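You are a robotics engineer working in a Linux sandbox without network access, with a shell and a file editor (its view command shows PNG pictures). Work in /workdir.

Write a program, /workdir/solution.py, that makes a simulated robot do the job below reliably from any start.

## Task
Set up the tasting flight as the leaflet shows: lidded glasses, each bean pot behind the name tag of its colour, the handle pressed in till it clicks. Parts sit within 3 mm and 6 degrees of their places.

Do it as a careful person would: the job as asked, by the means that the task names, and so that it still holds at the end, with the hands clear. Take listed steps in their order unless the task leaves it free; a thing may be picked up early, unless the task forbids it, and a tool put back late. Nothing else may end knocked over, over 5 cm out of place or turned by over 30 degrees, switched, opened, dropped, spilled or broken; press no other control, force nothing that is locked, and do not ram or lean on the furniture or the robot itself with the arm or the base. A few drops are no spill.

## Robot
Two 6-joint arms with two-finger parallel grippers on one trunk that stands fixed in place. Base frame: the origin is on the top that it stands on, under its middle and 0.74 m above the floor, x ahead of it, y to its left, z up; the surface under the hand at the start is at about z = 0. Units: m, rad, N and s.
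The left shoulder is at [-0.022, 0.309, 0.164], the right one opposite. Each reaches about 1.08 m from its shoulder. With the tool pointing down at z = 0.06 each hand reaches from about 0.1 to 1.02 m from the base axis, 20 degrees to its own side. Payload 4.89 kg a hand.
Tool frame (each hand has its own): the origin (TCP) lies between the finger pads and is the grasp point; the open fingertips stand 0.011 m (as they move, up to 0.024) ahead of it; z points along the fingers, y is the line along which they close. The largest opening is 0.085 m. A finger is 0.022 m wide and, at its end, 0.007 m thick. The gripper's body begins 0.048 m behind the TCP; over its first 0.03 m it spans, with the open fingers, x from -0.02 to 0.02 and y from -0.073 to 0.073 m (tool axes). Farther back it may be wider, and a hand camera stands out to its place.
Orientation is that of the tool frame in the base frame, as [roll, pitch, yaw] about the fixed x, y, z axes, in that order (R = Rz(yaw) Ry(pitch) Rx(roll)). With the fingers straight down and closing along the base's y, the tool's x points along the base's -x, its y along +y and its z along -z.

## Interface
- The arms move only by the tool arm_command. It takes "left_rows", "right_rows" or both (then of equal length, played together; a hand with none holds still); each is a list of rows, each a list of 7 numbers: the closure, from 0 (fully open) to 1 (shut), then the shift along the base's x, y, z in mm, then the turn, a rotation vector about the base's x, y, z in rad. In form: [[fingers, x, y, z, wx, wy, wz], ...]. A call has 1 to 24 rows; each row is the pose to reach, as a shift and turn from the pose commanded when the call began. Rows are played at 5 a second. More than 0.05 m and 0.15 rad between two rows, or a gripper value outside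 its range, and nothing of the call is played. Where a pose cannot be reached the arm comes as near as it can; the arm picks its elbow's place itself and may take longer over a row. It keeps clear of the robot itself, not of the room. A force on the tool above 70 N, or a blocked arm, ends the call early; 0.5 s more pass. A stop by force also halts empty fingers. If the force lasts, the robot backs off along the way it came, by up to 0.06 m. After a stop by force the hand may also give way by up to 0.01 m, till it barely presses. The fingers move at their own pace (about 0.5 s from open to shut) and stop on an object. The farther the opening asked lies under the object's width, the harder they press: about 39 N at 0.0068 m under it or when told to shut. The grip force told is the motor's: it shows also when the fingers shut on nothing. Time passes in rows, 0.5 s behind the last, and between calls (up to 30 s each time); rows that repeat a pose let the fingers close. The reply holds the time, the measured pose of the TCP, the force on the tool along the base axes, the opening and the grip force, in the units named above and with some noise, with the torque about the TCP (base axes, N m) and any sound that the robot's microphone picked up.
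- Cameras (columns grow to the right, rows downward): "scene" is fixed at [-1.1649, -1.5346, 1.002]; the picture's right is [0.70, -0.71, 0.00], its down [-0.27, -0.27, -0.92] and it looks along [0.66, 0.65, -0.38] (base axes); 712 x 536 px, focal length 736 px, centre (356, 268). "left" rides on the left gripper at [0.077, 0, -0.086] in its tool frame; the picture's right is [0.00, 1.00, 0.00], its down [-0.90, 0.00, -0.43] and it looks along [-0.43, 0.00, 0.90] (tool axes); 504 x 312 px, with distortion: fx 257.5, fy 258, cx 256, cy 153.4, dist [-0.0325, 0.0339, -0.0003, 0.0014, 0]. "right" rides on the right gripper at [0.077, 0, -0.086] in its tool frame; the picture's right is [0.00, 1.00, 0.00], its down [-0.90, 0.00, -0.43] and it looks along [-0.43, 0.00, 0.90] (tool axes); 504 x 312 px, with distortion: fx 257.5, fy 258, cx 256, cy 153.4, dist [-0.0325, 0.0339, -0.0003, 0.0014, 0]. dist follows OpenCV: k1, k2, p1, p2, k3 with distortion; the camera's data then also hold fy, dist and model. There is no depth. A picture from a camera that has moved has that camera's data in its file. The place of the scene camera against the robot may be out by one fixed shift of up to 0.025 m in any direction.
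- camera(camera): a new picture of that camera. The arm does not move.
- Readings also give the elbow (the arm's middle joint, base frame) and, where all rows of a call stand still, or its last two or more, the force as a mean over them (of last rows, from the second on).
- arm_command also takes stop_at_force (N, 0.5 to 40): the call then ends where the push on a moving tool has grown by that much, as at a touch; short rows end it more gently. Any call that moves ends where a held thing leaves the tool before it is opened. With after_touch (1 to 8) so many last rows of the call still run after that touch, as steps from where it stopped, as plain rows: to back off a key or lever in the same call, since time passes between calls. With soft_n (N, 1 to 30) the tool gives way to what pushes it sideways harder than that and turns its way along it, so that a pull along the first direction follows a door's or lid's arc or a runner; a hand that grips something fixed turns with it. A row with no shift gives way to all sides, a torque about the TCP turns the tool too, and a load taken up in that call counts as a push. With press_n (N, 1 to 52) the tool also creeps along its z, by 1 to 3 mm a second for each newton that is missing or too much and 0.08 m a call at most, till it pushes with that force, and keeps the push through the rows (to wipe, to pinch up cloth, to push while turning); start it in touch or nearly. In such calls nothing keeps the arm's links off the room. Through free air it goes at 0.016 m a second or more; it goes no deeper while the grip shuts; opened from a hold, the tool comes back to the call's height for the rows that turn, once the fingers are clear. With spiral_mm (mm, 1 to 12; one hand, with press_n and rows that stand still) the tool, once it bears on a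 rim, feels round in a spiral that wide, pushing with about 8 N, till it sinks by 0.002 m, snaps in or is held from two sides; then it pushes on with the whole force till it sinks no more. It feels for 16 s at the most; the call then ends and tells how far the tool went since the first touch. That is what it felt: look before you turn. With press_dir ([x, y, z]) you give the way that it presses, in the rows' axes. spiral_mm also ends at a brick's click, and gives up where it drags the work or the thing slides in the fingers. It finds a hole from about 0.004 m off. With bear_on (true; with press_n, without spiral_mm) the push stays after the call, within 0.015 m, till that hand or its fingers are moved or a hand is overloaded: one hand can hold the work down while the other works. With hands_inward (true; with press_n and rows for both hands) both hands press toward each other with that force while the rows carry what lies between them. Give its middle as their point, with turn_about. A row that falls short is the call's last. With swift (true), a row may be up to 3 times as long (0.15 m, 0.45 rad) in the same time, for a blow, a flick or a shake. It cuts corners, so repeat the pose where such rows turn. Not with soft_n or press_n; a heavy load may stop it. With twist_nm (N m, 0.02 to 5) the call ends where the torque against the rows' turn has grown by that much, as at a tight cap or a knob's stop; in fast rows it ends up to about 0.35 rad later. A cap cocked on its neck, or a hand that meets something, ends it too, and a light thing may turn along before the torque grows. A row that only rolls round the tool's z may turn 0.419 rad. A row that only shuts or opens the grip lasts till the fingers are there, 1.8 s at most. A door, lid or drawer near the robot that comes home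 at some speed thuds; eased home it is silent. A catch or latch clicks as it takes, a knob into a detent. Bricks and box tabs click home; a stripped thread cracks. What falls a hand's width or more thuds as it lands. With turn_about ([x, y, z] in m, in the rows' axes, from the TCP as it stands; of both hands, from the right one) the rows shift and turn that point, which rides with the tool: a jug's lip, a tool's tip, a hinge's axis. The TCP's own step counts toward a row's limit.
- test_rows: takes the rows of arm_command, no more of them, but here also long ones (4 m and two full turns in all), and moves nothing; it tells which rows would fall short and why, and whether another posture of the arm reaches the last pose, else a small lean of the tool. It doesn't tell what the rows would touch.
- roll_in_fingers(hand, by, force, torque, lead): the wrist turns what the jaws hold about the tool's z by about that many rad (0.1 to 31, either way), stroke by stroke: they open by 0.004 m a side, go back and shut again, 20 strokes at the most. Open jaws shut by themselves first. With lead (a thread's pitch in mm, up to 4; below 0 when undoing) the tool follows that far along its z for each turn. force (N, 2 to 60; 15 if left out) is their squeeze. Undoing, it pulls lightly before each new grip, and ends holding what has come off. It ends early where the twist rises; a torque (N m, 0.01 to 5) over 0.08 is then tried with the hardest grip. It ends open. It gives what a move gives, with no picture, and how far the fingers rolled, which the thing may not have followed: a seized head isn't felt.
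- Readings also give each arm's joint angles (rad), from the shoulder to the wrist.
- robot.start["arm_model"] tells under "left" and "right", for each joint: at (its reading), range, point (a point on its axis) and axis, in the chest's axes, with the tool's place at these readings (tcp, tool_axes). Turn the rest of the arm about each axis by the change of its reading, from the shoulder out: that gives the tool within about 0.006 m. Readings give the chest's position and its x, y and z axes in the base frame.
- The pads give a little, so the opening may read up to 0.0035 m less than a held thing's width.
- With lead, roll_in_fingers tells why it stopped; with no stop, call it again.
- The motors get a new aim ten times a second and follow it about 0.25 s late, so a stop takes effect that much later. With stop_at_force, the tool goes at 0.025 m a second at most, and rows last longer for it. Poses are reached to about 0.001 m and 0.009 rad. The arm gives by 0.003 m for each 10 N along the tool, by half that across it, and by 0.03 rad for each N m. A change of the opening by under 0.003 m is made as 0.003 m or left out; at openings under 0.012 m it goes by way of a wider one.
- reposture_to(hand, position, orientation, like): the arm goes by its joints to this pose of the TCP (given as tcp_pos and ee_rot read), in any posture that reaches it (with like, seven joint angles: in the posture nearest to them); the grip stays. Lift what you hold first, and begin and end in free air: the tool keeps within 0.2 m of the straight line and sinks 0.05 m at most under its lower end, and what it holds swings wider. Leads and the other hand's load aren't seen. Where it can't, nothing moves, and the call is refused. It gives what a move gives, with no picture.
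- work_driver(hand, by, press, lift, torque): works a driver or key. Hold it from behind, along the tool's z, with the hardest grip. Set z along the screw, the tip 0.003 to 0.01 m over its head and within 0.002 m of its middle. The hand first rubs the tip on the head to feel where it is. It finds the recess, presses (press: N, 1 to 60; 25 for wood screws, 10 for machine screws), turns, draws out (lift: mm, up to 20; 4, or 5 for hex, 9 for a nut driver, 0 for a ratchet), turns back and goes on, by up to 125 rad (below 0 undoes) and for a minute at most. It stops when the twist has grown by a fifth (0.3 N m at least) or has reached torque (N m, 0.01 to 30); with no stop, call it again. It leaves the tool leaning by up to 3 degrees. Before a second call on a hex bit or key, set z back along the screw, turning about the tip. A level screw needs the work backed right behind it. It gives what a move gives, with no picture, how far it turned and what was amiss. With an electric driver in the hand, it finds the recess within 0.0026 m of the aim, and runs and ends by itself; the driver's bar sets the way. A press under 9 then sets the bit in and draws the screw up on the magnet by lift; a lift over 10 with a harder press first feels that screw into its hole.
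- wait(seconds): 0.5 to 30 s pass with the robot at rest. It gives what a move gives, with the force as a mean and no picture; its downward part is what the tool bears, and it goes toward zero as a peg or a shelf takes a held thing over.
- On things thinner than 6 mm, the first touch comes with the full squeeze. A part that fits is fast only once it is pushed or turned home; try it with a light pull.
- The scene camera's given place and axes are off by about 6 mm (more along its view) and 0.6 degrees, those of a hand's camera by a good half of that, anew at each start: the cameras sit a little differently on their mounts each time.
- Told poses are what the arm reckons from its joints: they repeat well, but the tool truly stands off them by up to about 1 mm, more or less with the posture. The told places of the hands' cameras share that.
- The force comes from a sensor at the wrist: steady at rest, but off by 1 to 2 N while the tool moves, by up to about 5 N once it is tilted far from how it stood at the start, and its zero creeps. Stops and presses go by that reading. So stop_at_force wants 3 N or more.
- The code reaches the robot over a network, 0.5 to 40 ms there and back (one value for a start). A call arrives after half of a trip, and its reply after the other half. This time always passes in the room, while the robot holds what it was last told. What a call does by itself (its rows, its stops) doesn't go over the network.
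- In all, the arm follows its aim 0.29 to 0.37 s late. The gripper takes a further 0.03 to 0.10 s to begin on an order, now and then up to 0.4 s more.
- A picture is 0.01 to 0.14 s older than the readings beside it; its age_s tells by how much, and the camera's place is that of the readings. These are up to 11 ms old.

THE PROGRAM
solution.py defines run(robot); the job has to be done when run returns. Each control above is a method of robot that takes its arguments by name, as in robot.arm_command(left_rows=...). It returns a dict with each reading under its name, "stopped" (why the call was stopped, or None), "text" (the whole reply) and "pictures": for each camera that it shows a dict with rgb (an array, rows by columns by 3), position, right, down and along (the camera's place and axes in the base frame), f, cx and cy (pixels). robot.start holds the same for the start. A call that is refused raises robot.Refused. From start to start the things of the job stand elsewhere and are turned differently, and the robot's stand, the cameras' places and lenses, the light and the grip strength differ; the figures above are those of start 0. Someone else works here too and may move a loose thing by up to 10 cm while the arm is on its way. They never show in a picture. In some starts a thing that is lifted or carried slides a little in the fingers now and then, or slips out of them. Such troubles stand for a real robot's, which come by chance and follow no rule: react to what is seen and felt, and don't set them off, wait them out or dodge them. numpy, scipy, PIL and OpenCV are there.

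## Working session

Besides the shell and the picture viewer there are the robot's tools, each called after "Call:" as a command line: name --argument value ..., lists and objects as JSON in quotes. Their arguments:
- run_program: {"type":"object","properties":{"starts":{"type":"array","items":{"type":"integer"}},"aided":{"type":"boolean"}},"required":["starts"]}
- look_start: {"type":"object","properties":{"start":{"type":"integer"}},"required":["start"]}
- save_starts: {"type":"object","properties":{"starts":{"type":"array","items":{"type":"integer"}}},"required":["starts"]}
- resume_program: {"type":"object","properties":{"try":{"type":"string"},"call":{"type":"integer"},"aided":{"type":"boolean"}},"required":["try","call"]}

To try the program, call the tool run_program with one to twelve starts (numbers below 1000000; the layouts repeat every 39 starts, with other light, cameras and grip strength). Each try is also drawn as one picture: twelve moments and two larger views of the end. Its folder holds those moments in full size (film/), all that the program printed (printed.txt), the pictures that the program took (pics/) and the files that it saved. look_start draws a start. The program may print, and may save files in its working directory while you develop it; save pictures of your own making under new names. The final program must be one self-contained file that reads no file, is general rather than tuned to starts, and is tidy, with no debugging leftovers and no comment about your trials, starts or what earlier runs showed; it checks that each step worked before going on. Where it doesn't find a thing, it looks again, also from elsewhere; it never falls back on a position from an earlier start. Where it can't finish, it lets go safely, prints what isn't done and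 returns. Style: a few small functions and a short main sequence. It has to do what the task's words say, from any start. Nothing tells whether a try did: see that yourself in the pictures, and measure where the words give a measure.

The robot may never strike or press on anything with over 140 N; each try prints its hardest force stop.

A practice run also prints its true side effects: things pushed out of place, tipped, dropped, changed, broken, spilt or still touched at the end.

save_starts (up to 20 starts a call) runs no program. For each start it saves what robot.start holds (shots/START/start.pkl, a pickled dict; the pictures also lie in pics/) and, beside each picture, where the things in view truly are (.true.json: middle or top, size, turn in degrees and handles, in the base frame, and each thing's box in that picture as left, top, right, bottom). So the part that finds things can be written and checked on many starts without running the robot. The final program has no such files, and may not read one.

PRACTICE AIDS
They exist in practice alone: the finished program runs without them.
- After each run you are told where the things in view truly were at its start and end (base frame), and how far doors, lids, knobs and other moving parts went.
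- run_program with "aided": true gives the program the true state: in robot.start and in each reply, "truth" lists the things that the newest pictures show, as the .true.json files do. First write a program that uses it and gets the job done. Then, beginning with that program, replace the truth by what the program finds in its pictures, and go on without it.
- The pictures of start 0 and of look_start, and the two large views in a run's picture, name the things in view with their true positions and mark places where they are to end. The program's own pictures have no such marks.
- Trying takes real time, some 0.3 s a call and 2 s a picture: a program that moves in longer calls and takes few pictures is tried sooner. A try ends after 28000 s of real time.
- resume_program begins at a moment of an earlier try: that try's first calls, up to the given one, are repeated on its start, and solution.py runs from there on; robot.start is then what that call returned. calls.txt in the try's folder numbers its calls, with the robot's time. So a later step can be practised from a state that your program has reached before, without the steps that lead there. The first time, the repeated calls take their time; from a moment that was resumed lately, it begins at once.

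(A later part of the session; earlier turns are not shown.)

```bash
cd /workdir && cat src/d_see.py
```

```text
# ---------------------------------------------------------------- seeing

CELL = 0.0025
GRID = np.stack(np.meshgrid(np.arange(-0.15, 0.9, CELL), np.arange(-0.75, 0.75, CELL)), -1)
FAR, NEAR = (9, 6, 4, 3, 2), (6, 4, 3, 2)  # how many pixels off an edge is looked for, round by round


class View:
    """One picture of a hand camera, and what the robot's balls and the known things cover in it."""

    def __init__(self, eye, picture, balls, things):
        self.eye, self.load, self.told = eye, eye.load, np.eye(4)
        self.told[:3] = np.column_stack([picture[key] for key in ("right", "down", "along", "position")])
        self.focal = np.array([picture["f"], picture.get("fy", picture["f"])])
        self.centre = np.array([picture["cx"], picture["cy"]])
        self.dist = picture.get("dist", np.zeros(5))
        self.rgb = cv2.GaussianBlur(picture["rgb"].astype(np.float32), (0, 0), 0.7)
        height, width = self.rgb.shape[:2]
        rays = (np.dstack(np.meshgrid(np.arange(1, width, 3), np.arange(1, height, 3))) - self.centre) / self.focal
        rays = np.pad(rays, ((0, 0), (0, 0), (0, 1)), constant_values=1)
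        centres = apply(self.inverse(), balls[:, :3])
        depth = rays / norm(rays, axis=2, keepdims=True) @ centres.T
        covered = (depth > 0) & (np.sum(centres ** 2, 1) - depth ** 2 < (balls[:, 3] + 0.004) ** 2)
        self.free = cv2.resize(np.float32(~covered.any(2)), (width, height))
        self.things = [(piece[:, 2].max(), thing, cv2.convexHull(np.int32(self.pixels(apply(self.inverse(), piece)))))
                       for thing in things for piece, _ in thing.outlines(thing.pose)]

    def inverse(self):
        return inv(self.told @ self.eye.mount)

    def pixels(self, points):
        """Where points given in the camera's frame fall in the picture."""
        depth = np.maximum(points[..., 2], 1e-3)
        x, y = points[..., 0] / depth, points[..., 1] / depth
        k1, k2, p1, p2, k3 = self.dist
        square = np.minimum(x * x + y * y, 2)
        gain = 1 + square * (k1 + square * (k2 + square * k3)) + 2 * (p1 * y + p2 * x).clip(-0.1, 0.1)
        return (np.stack([x * gain + p2 * square, y * gain + p1 * square], -1) * self.focal + self.centre).clip(-2000, 2500)

    def layer(self, tint):
        """How strongly each pixel shows a tint; the table's wood gives zero."""
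        weights, strictness = TINTS[tint]
        change = self.rgb / self.eye.wood - 1
        return np.float32(change @ weights - strictness * np.abs(change @ np.cross(weights, [0.577] * 3)))

    def cover(self, part):
        """For each pixel, the height under which other things may hide a part."""
        cover = np.zeros_like(self.free)
        for top, thing, hull in sorted(self.things, key=lambda entry: entry[0]):
            if thing is not part:
                cv2.polylines(cv2.fillConvexPoly(cover, hull, top), [hull], True, top, 5)
        between_pads = part is self.load and part.kind is not LID
        return np.where((self.free > 0.99) | between_pads, cover, np.float32(9))


def sample(image, pixels, outside=0):
    return cv2.remap(image, np.float32(pixels), None, cv2.INTER_LINEAR, borderValue=outside)


def outline(view, pieces, cover, to_camera):
    """Points of the pieces that lie on their visible outlines, with the outward normals in the picture."""
    points, normals = [], []
    for piece, sign in pieces:
        corners = view.pixels(apply(to_camera, piece))
        ring = cv2.convexHull(np.float32(corners), returnPoints=False)[:, 0]
        ring = np.append(ring, ring[0])
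        sides = np.diff(corners[ring], axis=0)
        run = np.append(0, np.cumsum(norm(sides, axis=1) + 1e-9))
        marks = np.arange(0, run[-1], 2.5)
        points.append(np.column_stack([np.interp(marks, run, column) for column in piece[ring].T]))
        normals.append((sides / np.diff(run)[:, None])[np.searchsorted(run, marks, "right") - 1, ::-1] * (sign, -sign))
    points, normals = np.vstack(points)[:30000], np.vstack(normals)[:30000]
    shown = sample(cover, view.pixels(apply(to_camera, points))[None], 9)[0] < points[:, 2] + 0.003
    return points[shown], normals[shown], max(shown.mean() / 0.6, shown.sum() / 150)


def find_edges(layer, start, normals, reach, contrast):
    """For each outline pixel, the nearby place where the tint falls off outward, and how well that shows."""
    least, most = contrast
    steps = np.arange(-reach - 1.5, reach + 1.6, 0.5)
    profile = sample(layer, start[:, None] + steps[:, None] * normals[:, None])
    fall, steps = profile[:, :-4] - profile[:, 4:], steps[2:-2]
    best = 1 + np.argmax((np.minimum(fall, 3 * least + 0.1 * fall) * (1 - 0.5 * (steps / reach) ** 2))[:, 1:-1], 1)
    before, peak, after = (fall[np.arange(len(best)), best + k] for k in (-1, 0, 1))
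    shift = steps[best] + 0.25 * ((before - after) / np.minimum(before - 2 * peak + after, -1e-6)).clip(-2, 2)
    level = np.median(profile[:, :len(steps) // 2 + 2].max(1))
    return start + shift[:, None] * normals, (peak / least * 2).clip(0, 1) * (least / 2 < level < most)


def adjust(views, members, to_camera, priors, reaches):
    """Fits to_camera(values, view), which moves the members (part, pose) as one, to their edges.

    Gives the values and the share of the outlines that the pictures bear out.
    """
    values, stiffness = np.zeros(len(priors)), np.diag(np.asarray(priors, float) ** -2.0)
    cases = [(view, part.outlines(pose), view.cover(part), view.layer(part.tint), part.kind.contrast)
             for view in views for part, pose in members]
    for reach in reaches:
        found, weights, enough = [], [], 0
        for view, pieces, cover, layer, contrast in cases:
            points, normals, shown = outline(view, pieces, cover, to_camera(values, view))
            if shown > 0.15:
                aims, weight = find_edges(layer, view.pixels(apply(to_camera(values, view), points)), normals, reach, contrast)
                found, weights, enough = found + [(view, points, normals, aims)], np.append(weights, weight), enough + shown
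        if not found:
            return values, 0.0

        def misses(values):
            return np.concatenate([np.sum((view.pixels(apply(to_camera(values, view), points)) - aims) * normals, 1)
                                   for view, points, normals, aims in found])

        miss, step = misses(values), np.zeros(len(values))
        slopes = np.column_stack([(misses(values + 1e-6 * unit) - miss) / 1e-6 for unit in np.eye(len(values))])
        for scale in (reach, reach / 2, reach / 4, reach / 4):
            pull = slopes.T * weights ** 2 / (1 + ((miss + slopes @ step) / scale) ** 2) ** 2
            step = -np.linalg.solve(pull @ slopes + stiffness, pull @ miss + stiffness @ values)
        values = values + step
    return values, np.mean(weights * np.exp(-(miss + slopes @ step) ** 2 / 2)) * min(1, enough)


def locate(views, part, guess, reaches=FAR, riders=(), axes=np.eye(4), priors=None):
    """Moves a part, with any (part, pose) that ride on it, till it fits the views. Gives its pose and a score.

    The priors tell how far it may shift along and turn about each of the axes; unless given, it stays on its level.
    """
    priors = np.array(priors or (0.02, 0.02, 0, 0, 0, 0 if part.kind.round and guess[2, 2] > 0.99 else 0.5))
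    pivot = flat(*(apply(guess, part.kind.solid).mean(0) - axes[:3, 3])) @ axes
    inverses, back, units = {view: view.inverse() for view in views}, inv(pivot), np.eye(6)[priors > 0]

    def motion(values):
        return pivot @ frame(*np.split(values @ units, 2)) @ back

    values, score = adjust(views, [(part, guess), *riders], lambda values, view: inverses[view] @ motion(values),
                           priors[priors > 0], reaches)
    return motion(values) @ guess, score


def guesses(views, part, count):
    """The likeliest poses of a part, from matching its footprint with the views seen from above."""
    kind = part.kind
    plane = np.dstack([GRID, np.full(GRID.shape[:2], kind.seen_at)])
    total, seen = 0, 1e-3
    for view in views:
        pixels = view.pixels(apply(view.inverse(), plane))
        free = sample(view.free, pixels)
        total, seen = total + free * sample(view.layer(part.tint), pixels), seen + free
    least, most = kind.contrast
    above = np.float32(total / seen)
    above = above.clip(-least, 4 * least) * (cv2.dilate(cv2.blur(above, (9, 9)), np.ones((9, 9))) < 1.2 * most)
    half = int(kind.size[0] * 0.6 / CELL) + 8
    yaws, answers = np.radians(kind.headings), []
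    for yaw in yaws:
        footprint = np.zeros((2 * half + 1,) * 2, np.float32)
        for piece, sign in part.outlines(flat(0, 0, 0, yaw)):
            hull = cv2.convexHull(np.int32(16 * (piece[:, :2] / CELL + half)))
            footprint += cv2.fillConvexPoly(np.zeros_like(footprint), hull, sign, shift=4)
        kernel = cv2.GaussianBlur(footprint, (0, 0), 1) - cv2.GaussianBlur(footprint, (0, 0), 4)
        answers.append(cv2.filter2D(above, -1, kernel) / np.sum(kernel * footprint))
    best, turn = np.max(answers, 0), np.argmax(answers, 0)
    peaks = np.argwhere((best == cv2.dilate(best, np.ones((half // 2 + 3,) * 2))) & (best > least / 3))
    return [flat(*GRID[i, j], kind.rest, yaws[turn[i, j]]) for i, j in sorted(peaks, key=lambda at: -best[tuple(at)])[:count]]


def calibrate(views, board):
    """Finds how one camera sits on its hand, and with it the board, from views with the hand turned."""
    eye, back = views[0].eye, inv(board.pose)
    inverses = {view: view.inverse() for view in views}
    values, score = adjust(views, [(board, board.pose)], lambda values, view: frame(values[3:6], values[6:]) @ inverses[view]
                           @ board.pose @ flat(*values[:2], 0, values[2]) @ back,
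                           [0.02, 0.02, 0.1] + [0.005] * 3 + [0.01] * 3, (12, *FAR, 2))
    eye.mount = eye.mount @ inv(frame(values[3:6], values[6:]))
    board.pose = board.pose @ flat(*values[:2], 0, values[2])
    return score
```

```bash
cd /workdir && cat src/e_move.py
```

```text
# ---------------------------------------------------------------- moving

FULL_OPENING, NARROW = 0.085, 0.02
SELF_GAP, PASSING_GAP, WORKING_GAP = 0.017, 0.025, 0.002


class Trouble(Exception):
    """A step did not go as planned."""


class Cell:
    """The robot, its latest readings and what is known of the things on the table."""

    def __init__(self, robot):
        self.robot, self.readings, self.clicked = robot, robot.start, False
        self.hands = [Hand(self, name) for name in SIDES]
        self.board, self.leaflet, self.handle = Part(BOARD, "dark"), Part(LEAFLET, "white"), Part(HANDLE, "brass")
        self.jobs = ([(Part(GLASS, "clear"), x) for x in COLUMNS] + [(Part(LID, "white"), x) for x in COLUMNS]
                     + [(Part(kind, colour), x) for kind in (POT, TAG) for colour, x in zip(COLOURS, COLUMNS)]
                     + [(self.handle, 0.0)])
        self.parts = [self.board, self.leaflet] + [part for part, _ in self.jobs]

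    def seat(self, kind, column):
        return self.board.pose @ flat(column, *kind.seat[:2])

    @property
    def known(self):
        return [part for part in self.parts if not part.lost]

    @property
    def seated(self):
        return [part for part in self.parts if part.column is not None]


class Hand:
    def __init__(self, cell, name):
        self.cell, self.name, self.side = cell, name, SIDES[name]
        self.mount, self.wood = np.eye(4), None  # the camera's true place against its told one; the table's colour
        self.opening = FULL_OPENING  # as asked
        self.load, self.grip = None, None  # the part that is held, and its pose in the tool frame
        self.failed = []  # stances that it could not get to

    @property
    def other(self):
        return self.cell.hands[self.side > 0]

    @property
    def width(self):
        return min(self.cell.readings[f"{self.name}_grip_width"], FULL_OPENING)

    @property
    def pose(self):
        turn = Rotation.from_euler("xyz", self.cell.readings[f"{self.name}_ee_rot"]).as_rotvec()
        return frame(self.cell.readings[f"{self.name}_tcp_pos"], turn)

    @property
    def stance(self):
        return stance_of(self.pose)

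    @property
    def parked(self):
        return self.side * to_polar(self.side, self.stance)[1] > PARKING[1] - 0.1

    def rows(self, poses):
        start = self.pose
        rows = [[1 - self.opening / FULL_OPENING, *1000 * (pose - start)[:3, 3], *turn_between(start, pose)] for pose in poses]
        return {f"{self.name}_rows": np.array(rows).tolist()}

    def play(self, poses, **options):
        """Goes through the poses, minding the load. Gives the reason if the robot stops early."""
        cell, load, width = self.cell, self.load, self.width
        cell.readings = cell.robot.arm_command(**self.rows(poses), **options)
        cell.clicked |= load is cell.handle and "snap" in cell.readings["text"]
        if load:
            load.pose = self.pose @ self.grip
            if self.width < min(0.5 * width, 0.004) or "left the tool" in str(cell.readings["stopped"]):
                self.load, load.lost = None, True
                raise Trouble(f"the {load} slipped out of the fingers")
        return cell.readings["stopped"]

    def follow(self, poses, **options):
        """Goes through the poses and insists on reaching the last one."""
        for first in range(0, len(poses), 22):
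            stretch = poses[first:first + 22] + poses[-1:] * (first + 22 >= len(poses))
            verdict = self.cell.robot.test_rows(**self.rows(stretch))["text"]
            hitch = verdict if "fall short" in verdict else self.play(stretch, **options)
            if hitch or norm((self.pose - stretch[-1])[:3, 3]) > 0.005:
                self.failed.append(stance_of(poses[-1]))
                raise Trouble(f"the {self.name} hand did not arrive: {hitch or 'it is held up'}")

    def line(self, goal, step=0.03):
        start = self.pose
        shift, turn = (goal - start)[:3, 3], turn_between(start, goal)
        count = int(max(norm(shift) / step, norm(turn) / 0.1)) + 1
        return [frame(start[:3, 3] + share * shift, share * turn) @ frame(-start[:3, 3]) @ start
                for share in np.arange(1, count + 1) / count]

    def rise(self, height):
        self.follow(self.line(raised(self.pose, height), 0.02))

    def set_fingers(self, opening):
        self.opening = opening
        self.play([self.pose] * 4)

    def balls(self, stances=None):
        """The balls of the hand with its load, of the upper arm and of the forearm."""
        stances = self.stance if stances is None else stances
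        return (placed_balls(hand_balls(self.width), stances), *arm_balls(self.side, stances)[:2])

    def look(self):
        picture = self.cell.robot.camera(camera=self.name)["pictures"][self.name]
        fingers, *arm = (group[0] for group in self.balls())
        balls = np.vstack([TRUNK, fingers[:-7], *arm, *(group[0] for group in self.other.balls())])
        return View(self, picture, balls, [part for part in self.cell.known if part.kind.grip])


PARKING = np.array([0.58, 2.1, 0.33, 0, 0])  # the left arm's, as to_polar gives it


def parking(side):
    return from_polar(side, PARKING * (1, side, 1, 1, 1))


def ball_gap(first, second):
    """The least gap between two sets of balls, for each stance."""
    offsets = first[..., :, None, :3] - second[..., None, :, :3]
    return (norm(offsets, axis=-1) - first[..., :, None, 3] - second[..., None, :, 3]).min((-1, -2))


def gaps(hand, stances, width, part=None, carried=False, other_at=None):
    """For each stance: the margin to the robot's own limits, and the gap to the table and each thing but the part."""
    own = hand_balls(width)
    if carried:
        own = np.vstack([own, np.pad(apply(hand.grip, part.kind.solid), ((0, 0), (0, 1)))])
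    tool, (upper, fore, span) = placed_balls(own, stances), arm_balls(hand.side, stances)
    other = np.vstack([group[0] for group in hand.other.balls(other_at)])
    polar = to_polar(hand.side, stances)
    margin = np.min([ball_gap(tool, np.vstack([TRUNK, other])) - SELF_GAP, ball_gap(tool, upper) - SELF_GAP,
                     ball_gap(np.hstack([upper[:, 3:], fore]), np.vstack([MAST, other])) - SELF_GAP,
                     span - 0.162, 0.79 - span, polar[:, 0] - 0.18, 0.1 * (2.95 - np.abs(polar[:, 3]))], 0)
    balls = np.hstack([tool, fore[:, -3:]])
    room = [(balls[..., 2] - balls[..., 3]).min(1)]
    for thing in hand.cell.known:
        if thing is not part:
            faces = thing.kind.faces @ inv(thing.pose)
            room.append(((balls[..., :3] @ faces[:, :3].T + faces[:, 3]).max(2) - balls[..., 3]).min(1))
    return margin, np.column_stack(room)


def sweep(side, corners, pace):
    """Stances from corner to corner, the arm swinging about its base; pace is a share of the longest step."""
    stances = []
    for first, second in zip(corners, corners[1:]):
        fine = from_polar(side, np.linspace(first, second, 60))
        steps = np.diff(fine, axis=0)
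        effort = np.append(0, np.cumsum(np.maximum(norm(steps[:, :3], axis=1) / 0.045, norm(steps[:, 3:], axis=1) / 0.13)))
        marks = np.linspace(0, effort[-1], int(effort[-1] / pace) + 2)
        stances += list(np.column_stack([np.interp(marks, effort, column) for column in fine.T])) * int(effort[-1] > 0.01)
    return np.array(stances or [from_polar(side, corners[-1])])


def travel(hand, goal, radii=(None, 0.3, 0.42), lowest=0.0):
    """Takes the hand to a stance: up, across at the lowest height that is clear, and down."""
    start, end = to_polar(hand.side, hand.stance), to_polar(hand.side, goal)
    for height, radius in itertools.product(np.arange(max(min(start[2], end[2]), lowest), 0.5, 0.02), radii):
        corners = np.array([start, start, end, end])
        corners[:, 2], corners[1:3, 0] = np.maximum(corners[:, 2], height), radius or corners[1:3, 0]
        stances = sweep(hand.side, corners, 0.5)
        margin, room = gaps(hand, stances, max(hand.width, hand.opening or 0), hand.load, hand.load is not None)
        if margin.min() > min(margin[0], 0) - 0.003 and room.min() > PASSING_GAP:
            return hand.follow([tool_frame(stance) for stance in sweep(hand.side, [start, *corners, end], 1)])
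    raise Trouble(f"no clear way for the {hand.name} hand")


def park(hand):
    """Draws the arm in and swings it back, out of the other's way."""
    if not hand.parked:
        travel(hand, parking(hand.side), (0.3, 0.27, 0.33), 0.3)
```

```bash
cd /workdir && cat src/f_job.py src/z_dev.py dv.py fake.py
```

```text
# ---------------------------------------------------------------- finding the things

SURE = 0.55
LOOKOUTS = ((0.31, 0.43, 0.3, pi, 0.4), (0.46, 0.33, 0.32, pi, 0), (0.45, 0.08, 0.32, pi, 0.3), (0.28, 0.12, 0.3, pi, 0.5))


def take_over(hand):
    """Clears the table's air for this hand and swings it in on a short arm."""
    park(hand.other)
    if hand.parked:
        travel(hand, from_polar(hand.side, (0.3, 0, 0.32, 0, 0)), (0.3, 0.27, 0.33))


def tour(hand, lookouts):
    take_over(hand)
    hand.opening, views = NARROW, []
    for stance in lookouts:
        travel(hand, np.array(stance) * (1, hand.side, 1, hand.side, 1))
        views.append(hand.look())
    return views


def circle(hand, pose):
    """Views of a place from above it, with the hand turned between them."""
    take_over(hand)
    spot, views = to_polar(hand.side, [*pose[:2, 3], 0.22, pi, 0]), []
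    spot[0] = np.clip(spot[0], 0.33, 0.62)
    for spot[3] in (-2, 0, 2) if to_polar(hand.side, hand.stance)[3] < 0 else (2, 0, -2):
        for spot[2] in (0.22, 0.28, 0.34):
            with suppress(Trouble):
                travel(hand, from_polar(hand.side, spot))
                views.append(hand.look())
                break
    return views


def search(cell, views, part, count=14):
    """Looks for a part in the views, where no like part is known to be. Tells whether it was found."""
    taken = [other.pose for other in cell.known if other.kind is part.kind and other is not part]
    reaches = (20, 14, *FAR) if part.kind is LEAFLET else FAR
    fits = [locate(views, part, guess, reaches) for guess in guesses(views, part, count)]
    fits = [fit for fit in fits if fit[1] > SURE and all(norm((fit[0] - pose)[:2, 3]) > 0.025 for pose in taken)]
    if fits:
        part.pose, part.lost = max(fits, key=lambda fit: fit[1])[0], False
    return bool(fits)


def find(cell, part):
    """Looks for a lost part: about its last place, then over the whole table."""
    hands = sorted(cell.hands, key=lambda hand: hand.parked)
    if part.pose is not None and search(cell, circle(hands[0], part.pose), part):
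        return
    if not any(search(cell, tour(hand, LOOKOUTS), part) for hand in hands):
        raise Trouble(f"the {part} is nowhere to be seen")


def see_board(cell, views):
    """Takes the board's pose from its recesses and the parts that sit in them."""
    def fit(guess, reaches):
        riders = [(part, guess @ flat(part.column, *part.kind.seat[:2])) for part in cell.seated]
        return locate(views, Part(replace(BOARD, pieces=RECESSES), "dark"), guess, reaches, riders)

    pose, score = max((fit(cell.board.pose, reaches) for reaches in (NEAR, (14, *FAR))), key=lambda fit: fit[1])
    note("board", score, (pose - cell.board.pose)[:2, 3] * 1000, wrap(yaw_of(pose) - yaw_of(cell.board.pose)))
    if score < SURE:
        pose, score = max(((pose, score), *(fit(locate(views, cell.board, guess)[0], FAR) for guess in guesses(views, cell.board, 4))),
                          key=lambda fit: fit[1])
        note("board again", score, (pose - cell.board.pose)[:2, 3] * 1000)
    cell.board.lost = score < SURE
    if cell.board.lost:
        raise Trouble("the board is not where it was")
    cell.board.pose = pose
    for part in cell.seated:
        part.pose = cell.seat(part.kind, part.column)


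def survey(cell):
    """Looks over the table with both hands, learns their cameras and finds every thing."""
    views, board = [], cell.board
    for hand in cell.hands:
        hand.rise(max(0, 0.32 - hand.stance[2]))
    for hand in cell.hands[::-1]:
        own = tour(hand, LOOKOUTS)
        hand.wood = np.median(np.vstack([view.rgb[view.free > 0.99] for view in own]), 0)
        board.pose, board.lost = locate(own, board, guesses(own, board, 1)[0])[0], False
        own += circle(hand, board.pose)
        score = calibrate(own, board)
        note("calibrated", score)
        if score < 0.7:
            raise Trouble("the board was not seen clearly")
        views += own
    for part in cell.parts[1:]:
        if not search(cell, views, part):
            note("not found", part)


# ---------------------------------------------------------------- picking and placing

DOWN = [0, 0, -1]
LIFT, TILTS = 0.08, (0, 0.15, -0.15, 0.3, -0.3, 0.45, -0.45, 0.6, -0.6, 0.75, -0.75)


def grips(kind):
    """The poses in the tool frame at which a thing can be held."""
    width, _, tips = kind.grip
    for tilt, yaw in itertools.product(TILTS, (0, pi) if kind is TAG else (0,)):
        pinch = tool_frame([0, 0, tips + 0.008 * np.cos(tilt) + 0.011 * abs(np.sin(tilt)), yaw, tilt])
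        yield inv(pinch @ frame((0, 0, 0.008 - fingertip(width))))


def best_stance(hand, part, pose, grip, width):
    """The roomiest way to stand with a part at this pose and to rise from there. Gives its cost and the tool's pose."""
    turns = np.arange(0, 2 * pi, pi / 12 if part.kind.round else 2 * pi if part.kind is TAG else pi)
    tools = [pose @ flat(0, 0, 0, turn) @ inv(grip) for turn in turns]
    stances = np.array([stance_of(raised(tool, height)) for tool in tools for height in (0, 0.025, 0.05, 0.075, 0.1)])
    margin, room = gaps(hand, stances, width, part, other_at=parking(-hand.side))
    margin, room = margin.reshape(len(tools), -1).min(1), room.reshape(len(tools), 5, -1).min(1)
    radius, _, _, twist, _ = to_polar(hand.side, stances[::5]).T
    cost = (np.exp(-room / 0.006).sum(1) + 0.6 * np.exp(-margin / 0.01) + np.abs(stances[::5, 4])
            + 2 * np.maximum(radius - 0.62, 0) + 0.04 * np.abs(twist) + 0.02 * np.abs(twist - to_polar(hand.side, hand.stance)[3]))
    for failed in hand.failed:
        cost += 2 * (np.abs(wrap(stances[::5] - failed)) < (0.02, 0.02, 1, 0.3, 0.2)).all(1)
    cost[(margin < 0) | (room.min(1) < WORKING_GAP)] = np.inf
    return cost.min(), tools[cost.argmin()]


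def plan_grasp(cell, part, column):
    """The hand and the tool's pose for taking a part so that it can also be put on its seat."""
    width, opening, _ = part.kind.grip
    plans = []
    for hand in cell.hands:
        for grip in grips(part.kind):
            extra = 0.25 * hand.parked + abs(stance_of(inv(grip))[4])
            if plans and 2 * extra > min(plan[0] for plan in plans):
                continue
            cost, tool = best_stance(hand, part, part.pose, grip, opening)
            if cost < np.inf:
                cost += best_stance(hand, part, cell.seat(part.kind, column), grip, width + 0.012)[0] + 0.25 * hand.parked
                plans.append((cost, hand, tool, grip))
    cost, hand, tool, grip = min(plans or [(np.inf,) * 4], key=lambda plan: plan[0])
    if cost == np.inf:
        raise Trouble(f"no room to take the {part}")
    return hand, tool, grip


def confirm(hand, part):
    """Looks whether a part is still where it is thought to be. Gives its pose."""
    view = hand.look()
    pose, score = locate([view], part, part.pose)
    note("confirm", part, score, (pose - part.pose)[:2, 3] * 1000, wrap(yaw_of(pose) - yaw_of(part.pose)), hand.stance)
    if score < SURE or norm((pose - part.pose)[:2, 3]) > 0.004:
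        part.lost = not search(hand.cell, [view], part)
        raise Trouble(f"the {part} is not where it was")
    return pose


def pick(cell, part, column):
    """Takes a part and lifts it. Gives the hand that holds it."""
    width, opening, _ = part.kind.grip
    hand, tool, grip = plan_grasp(cell, part, column)
    take_over(hand)
    hand.opening = opening
    travel(hand, stance_of(raised(tool, LIFT)))
    before, part.pose = part.pose, confirm(hand, part)
    tool = (flat(*(part.pose - before)[:2, 3]) if part.kind.round else part.pose @ inv(before)) @ tool
    hand.follow(hand.line(raised(tool, 0.002), 0.01), stop_at_force=6)
    confirm(hand, part)
    hand.follow(hand.line(tool))
    hand.set_fingers(0)
    note("shut", hand.width, (hand.pose - tool)[:3, 3] * 1000, turn_between(tool, hand.pose))
    if abs(hand.width - width) > 0.003:
        part.lost = True
        raise Trouble(f"the fingers missed the {part}")
    part.column = None
    hand.load, hand.grip = part, frame(apply(inv(hand.pose), tool[:3, 3]) * (1, 0, 1)) @ grip
    hand.rise(LIFT)
    return hand


def see_load(hand, view):
    """Takes from a view how the part lies between the fingers; it may have slid down."""
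    part = hand.load
    pose, score = locate([view], part, part.pose, NEAR, axes=hand.pose, priors=(0.001, 0.001, 0.0003, 0, 0.003, 0))
    fits = [locate([view], part, raised(part.pose, -slide), FAR, axes=hand.pose, priors=(0.005, 0.001, 0.01, 0, turn, 0))
            for slide in np.arange(0, 0.04, 0.006) for turn in (0.003, 0.2)]
    best = max(fits[::2], key=lambda fit: fit[1])
    turned = max(fits[1::2], key=lambda fit: fit[1])
    note("load", *[(round(s, 2), ((p - part.pose)[:3, 3] * 1000).round(1).tolist(), norm(turn_between(p, part.pose)).round(3))
                   for p, s in ((pose, score), best, turned)])
    for fit in (best, turned):
        if fit[1] > max(score + 0.12, SURE) and part.kind is not HANDLE:
            pose, score = fit
            note("SLID")
    if score > SURE and part.kind is not HANDLE:
        part.pose, hand.grip = pose, inv(hand.pose) @ pose


def seated_tool(hand, column, turn):
    """The tool's pose when the load sits on its seat, turned about the upright."""
    return hand.cell.seat(hand.load.kind, column) @ flat(0, 0, 0, turn) @ inv(hand.grip)


def line_up(hand, column):
    """Carries the load to just above its seat. Gives the tool's pose for when it is in."""
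    cell, part = hand.cell, hand.load
    _, floor, depth = part.kind.seat
    cost, tool = best_stance(hand, part, cell.seat(part.kind, column), hand.grip, hand.width + 0.012)
    if cost == np.inf:
        raise Trouble(f"no room to set the {part} in")
    turn = yaw_of(inv(cell.seat(part.kind, column)) @ tool @ hand.grip)
    travel(hand, stance_of(raised(tool, max(0.11 - floor, 0.05))))
    for height, step in ((depth + 0.008, 0.01), (depth + 0.003, 0.003)):
        view = hand.look()
        see_load(hand, view)
        see_board(cell, [view])
        before, tool = tool, seated_tool(hand, column, turn)
        if norm((tool - before)[:2, 3]) > 0.008:
            raise Trouble(f"the {part} is not over its seat")
        hand.follow(hand.line(raised(tool, height), step), stop_at_force=6)
    return tool


def set_in(hand, tool):
    """Lowers the load by feel, and feels round for the opening where it bears on the rim."""
    stopped = hand.play(hand.line(raised(tool, -0.003), 0.002), stop_at_force=5)
    note("down", bool(stopped), (hand.pose - tool)[:3, 3] * 1000, turn_between(tool, hand.pose), stance_of(tool))
    if (hand.pose - tool)[2, 3] > 0.0025:
        stopped = hand.play([hand.pose] * 3, press_n=8, spiral_mm=4, press_dir=DOWN)
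        note("spiral", str(stopped)[30:70], (hand.pose - tool)[:3, 3] * 1000, hand.cell.readings[f"{hand.name}_ft_force"])


def press_home(hand, tool):
    """Sways the handle till its second leg finds its hole too, then presses it in."""
    start, r = hand.pose, hand.cell.readings
    for sway in (1.5, -1.5, 3, -3, 4.5, -4.5):
        if (hand.pose - tool)[2, 3] < 0.005:
            break
        goal = raised(start @ flat(0, sway / 1000), (hand.pose - start)[2, 3])
        hand.play(hand.line(goal, 0.0007), press_n=8, press_dir=DOWN)
        r = hand.cell.readings
        note("sway", sway, (hand.pose - tool)[:3, 3] * 1000, turn_between(tool, hand.pose), r[f"{hand.name}_ft_force"], r[f"{hand.name}_wrist_torque"])
    if (hand.pose - tool)[2, 3] < 0.007:
        hand.play([hand.pose] * 10, press_n=50, press_dir=DOWN)
        r = hand.cell.readings
        note("pressed", hand.cell.clicked, (hand.pose - tool)[:3, 3] * 1000, r[f"{hand.name}_ft_force"], r["text"][-200:])


def place(hand, column):
    """Sets the held part on its seat, lets go and looks whether it sits there."""
    cell, part = hand.cell, hand.load
    tool = line_up(hand, column)
    set_in(hand, tool)
    if part.kind is HANDLE:
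        press_home(hand, tool)
    if (hand.pose - tool)[2, 3] > part.kind.seat[2] / 2 or part.kind is HANDLE and not cell.clicked:
        raise Trouble(f"the {part} did not go in")
    hand.load, part.column, part.pose = None, column, cell.seat(part.kind, column)
    hand.set_fingers(hand.width + 0.012)
    hand.rise(LIFT)
    view = hand.look()
    see_board(cell, [view])
    pose, score = locate([view], part, part.pose, NEAR)
    note("check", score, (pose - part.pose)[:2, 3] * 1000)


def back_off(cell):
    """After a hitch, takes the working hand straight up into free air."""
    for hand in cell.hands:
        if hand.load is None and hand.opening == 0:
            hand.set_fingers(min(hand.width + 0.012, FULL_OPENING))
        low = (0.26 if hand.load is cell.handle else 0.15) - hand.stance[2]
        if low > 0:
            with suppress(Trouble):
                hand.rise(low)


def bring(cell, part, column):
    """Puts one part on its seat, trying again after a hitch. Tells whether it sits there."""
    for _ in range(4):
        try:
            holders = [hand for hand in cell.hands if hand.load]
            if cell.board.lost:
                see_board(cell, circle(min(cell.hands, key=lambda hand: hand.parked), cell.board.pose))
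            if part.column is None and part.lost:
                find(cell, part)
            if part.column is None:
                place(holders[0] if holders else pick(cell, part, column), column)
            return True
        except Trouble as trouble:
            note("TROUBLE", part, trouble)
            back_off(cell)
            if "nowhere" in str(trouble):
                break
    return False


def run(robot):
    cell = Cell(robot)
    survey(cell)
    for part, column in cell.jobs:
        if not bring(cell, part, column) and any(hand.load for hand in cell.hands):
            return


import pickle, time, traceback
_LOG, _CELL, _NOTES, _CALLS = [], [], [], []
def note(*a):
    np.set_printoptions(suppress=True, precision=4, linewidth=200)
    t = _CELL[0].readings.get('time', 0) if _CELL else 0
    _NOTES.append(" ".join([f"[{t:.0f} p{len(_LOG)}]", *[f"{x:.3g}" if isinstance(x, float) else str(x) for x in a]]).replace("np.float64", ""))
    if str(a[0]).isupper(): print(_NOTES[-1][:150], flush=True)
    open('notes.txt', 'a').write(_NOTES[-1] + '\n')
class _Spy:
    def __init__(s, r): s.r = r; s.start = r.start; s.Refused = r.Refused
    def __getattr__(s, k): return getattr(s.r, k)
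    def arm_command(s, **k):
        r = s.r.arm_command(**k); _CALLS.append((len(_LOG), k, {a: b for a, b in r.items() if a != 'pictures'})); return r
    def camera(s, camera):
        r = s.r.camera(camera=camera); c = _CELL[0]; h = [h for h in c.hands if h.name == camera][0]
        _LOG.append(dict(hand=camera, tag='', pic=r['pictures'][camera], truth=r.get('truth'), last={k: v for k, v in c.readings.items() if k != 'pictures'},
                         mount=h.mount, wood=h.wood, load=c.parts.index(h.load) if h.load else None, grip=h.grip,
                         poses=[None if p.lost else p.pose for p in c.parts], columns=[p.column for p in c.parts]))
        return r
_init = Cell.__init__
def _i(s, robot): _init(s, robot); _CELL[:] = [s]
Cell.__init__ = _i
_run = run
def run(robot):
    t0 = time.time()
    try: _run(_Spy(robot))
    except Exception: print(traceback.format_exc()[-900:])
    pickle.dump(dict(log=_LOG, calls=_CALLS, eyes={h.name: (h.mount, h.wood) for h in _CELL[0].hands}), open('log.pkl', 'wb'))
    print('left', [str(p) for p, _ in _CELL[0].jobs if p.column is None], 'real', round(time.time() - t0), 'cpu', round(time.process_time()), 'sim', _CELL[0].readings.get('time'))
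import glob,pickle,time
for f in sorted(glob.glob('src/[a-y]_*.py')): exec(open(f).read())
from mont import mont
from lay import truth
import ds
np.set_printoptions(suppress=True,precision=4,linewidth=200)
class Eye:
    def __init__(s): s.mount=np.eye(4); s.wood=None; s.load=None
def stance_of(last,h):
    R=Rotation.from_euler('xyz',last[h+'_ee_rot']).as_matrix()
    return np.array([*last[h+'_tcp_pos'],np.arctan2(R[0,1],-R[1,1]),np.arcsin(R[2,0])])
def mkviews(L):
    eyes={h:Eye() for h in SIDES}; V=[]
    for l in L:
        h=l['hand']; B=[TRUNK]
        for g,s in SIDES.items():
            q=stance_of(l['last'],g); u,f,_=arm_balls(s,q); B+=[u[0],f[0],placed_balls(hand_balls(l['last'][g+'_grip_width'])[:-7 if g==h else None],q)[0]]
        v=View(eyes[h],l['pic'],np.vstack(B),[]); v.tag=l['tag']; v.hand=h; v.raw=l['pic']['rgb']; V.append(v)
    for h,e in eyes.items():
        if any(v.hand==h for v in V): e.wood=np.median(np.vstack([v.rgb[v.free>.99] for v in V if v.hand==h and v.tag!='cal']),0)
    return V,eyes
def draw(v,parts,k=1.0,mask=True,crop=None):
    im=v.raw[...,::-1].astype(np.float32)
    if mask: im=im*(0.6+0.4*v.free[...,None])+(1-v.free[...,None])*[60,0,0]
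    im=cv2.resize(im.clip(0,255).astype(np.uint8),None,fx=k,fy=k,interpolation=cv2.INTER_CUBIC)
    for p in parts:
        T=v.inverse(); P,N,s=outline(v,p.outlines(p.pose),v.cover(p),T)
        for u,w in v.pixels(apply(T,P)): cv2.circle(im,(int(((u+.5)*k-.5)*16),int(((w+.5)*k-.5)*16)),6,(0,255,0),-1,cv2.LINE_AA,4)
    if crop is not None:
        u,w=(v.pixels(apply(v.inverse(),crop[0]))*k).astype(int); r=crop[1]
        im=cv2.copyMakeBorder(im,r,r,r,r,0); u=np.clip(u,0,im.shape[1]-2*r); w=np.clip(w,0,im.shape[0]-2*r); im=im[w:w+2*r,u:u+2*r]
    return im
def setup(s,L=None):
    V,eyes=mkviews(L or ds.load(s)); b=Part(BOARD,'dark'); sv=[v for v in V if v.tag!='cal']
    b.pose=locate(sv,b,guesses(sv,b,1)[0])[0]
    for h in SIDES:
        if any(v.hand==h for v in V): calibrate([v for v in V if v.hand==h],b)
    return V,eyes,b
class _E: pass
def load_run(path):
    D=pickle.load(open(path+'/log.pkl','rb')); L=D['log']; V=[]
    for l in L:
        h=l['hand']; B=[TRUNK]; e=_E(); e.mount,e.wood=D['eyes'][h]
        for g,s in SIDES.items():
            q=stance_of(l['last'],g); u,f,_=arm_balls(s,q); B+=[u[0],f[0],placed_balls(hand_balls(min(.085,l['last'][g+'_grip_width']))[:-7 if g==h else None],q)[0]]
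        tool=frame(l['last'][h+'_tcp_pos'],Rotation.from_euler('xyz',l['last'][h+'_ee_rot']).as_rotvec()); P=parts_of(l)
        if l['load'] is not None: P[l['load']].pose=tool@l['grip']
        e.load=None if l['load'] is None else P[l['load']]
        v=View(e,l['pic'],np.vstack(B),[p for p in P[2:] if p.pose is not None]); v.raw=l['pic']['rgb']; v.l=l; v.hand=h; v.tool=tool; v.P=P; V.append(v)
    return V
def parts_of(l):
    P=[Part(BOARD,'dark'),Part(LEAFLET,'white')]+[Part(GLASS,'clear') for _ in range(4)]+[Part(LID,'white') for _ in range(4)]+[Part(k,c) for k in (POT,TAG) for c in COLOURS]+[Part(HANDLE,'brass')]
    for p,q,c in zip(P,l['poses'],l['columns']): p.pose,p.column=q,c
    return P
"""Kinematic stand-in: checks that plans and routes exist for every layout (no pictures)."""
import glob,pickle,time,sys
for f in sorted(glob.glob('src/[a-y]_*.py')): exec(open(f).read())
from lay import truth
np.set_printoptions(suppress=True,precision=3,linewidth=200)
def note(*a): pass
class Fake:
    Refused=ValueError
    def __init__(s,st): s.start={k:v for k,v in st.items() if k!='pictures'}; s.now=dict(s.start); s.t=0; s.paths=[]
    def arm_command(s,left_rows=None,right_rows=None,**kw):
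        h='left' if left_rows else 'right'; rows=np.array(left_rows or right_rows); assert len(rows)<=24
        R=Rotation.from_rotvec(np.vstack([[0,0,0],rows[:,4:]])); 
        assert (R[1:]*R[:-1].inv()).magnitude().max()<.15 and norm(np.diff(np.vstack([[0,0,0],rows[:,1:4]]),axis=0),axis=1).max()<50
        n=dict(s.now); n[h+'_tcp_pos']=np.array(n[h+'_tcp_pos'])+rows[-1,1:4]/1000; n[h+'_ee_rot']=(R[-1]*Rotation.from_euler('xyz',n[h+'_ee_rot'])).as_euler('xyz')
        n[h+'_grip_width']=max(s.held,0.085*(1-rows[-1,0])); n['stopped']=None; n['text']=''; s.now=n; s.t+=len(rows)*.2+.5; return n
    held=0
    def test_rows(s,**k): return dict(text='every row')
def world(s):
    cell=Cell(Fake(pickle.load(open(f'shots/{s}/start.pkl','rb')))); T=truth(s); used=set()
    for p in cell.parts:
        key={'pot':p.tint+' bean','tag':p.tint+' name'}.get(p.kind.name,p.kind.name)
        for i,t in enumerate(T):
            if key in t['name'] and i not in used:
                used.add(i); p.pose=flat(*t['centre'][:2],p.kind.rest,0 if p.kind.round else np.radians(t['yaw'])); p.lost=False; break
    return cell
if __name__=='__main__':
  for s in map(int,sys.argv[1:]) if sys.argv[1:] else range(39):
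    cell=world(s); t0=time.time(); out=[]
    try:
        for h in cell.hands: h.follow(h.line(raised(h.pose,max(0,.32-h.stance[2]))))
        Hand.look=lambda s:None
        for h in cell.hands[::-1]: tour(h,LOOKOUTS); assert len(circle(h,cell.board.pose))==3
    except Trouble as e: out.append('SURVEY '+str(e))
    for part,col in cell.jobs:
        if part.pose is None: out.append('-'); continue
        try:
            w,o,_=part.kind.grip; hand,tool,grip=plan_grasp(cell,part,col); take_over(hand); hand.opening=o; travel(hand,stance_of(raised(tool,LIFT)))
            cell.robot.held=w; hand.set_fingers(0); hand.load,hand.grip=part,grip
            c,t2=best_stance(hand,part,cell.seat(part.kind,col),grip,w+.012); travel(hand,stance_of(raised(t2,max(.11-part.kind.seat[1],.05))))
            g=[gaps(hand,stance_of(t)[None],x,part)[1].min()*1000 for t,x in((tool,o),(t2,w+.012))]
            out.append(f"{hand.name[0]}{stance_of(tool)[4]:+.2f}".replace('+0.00','').replace('-0.00','')+(f'({g[0]:.0f},{g[1]:.0f})' if min(g)<5 else ''))
        except Trouble as e: out.append(f'!!{e}')
        cell.robot.held=0
        for h in cell.hands: h.load=None
        part.column,part.pose=col,cell.seat(part.kind,col)
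    print(s,' '.join(out),round(time.time()-t0,1),round(cell.robot.t))
```

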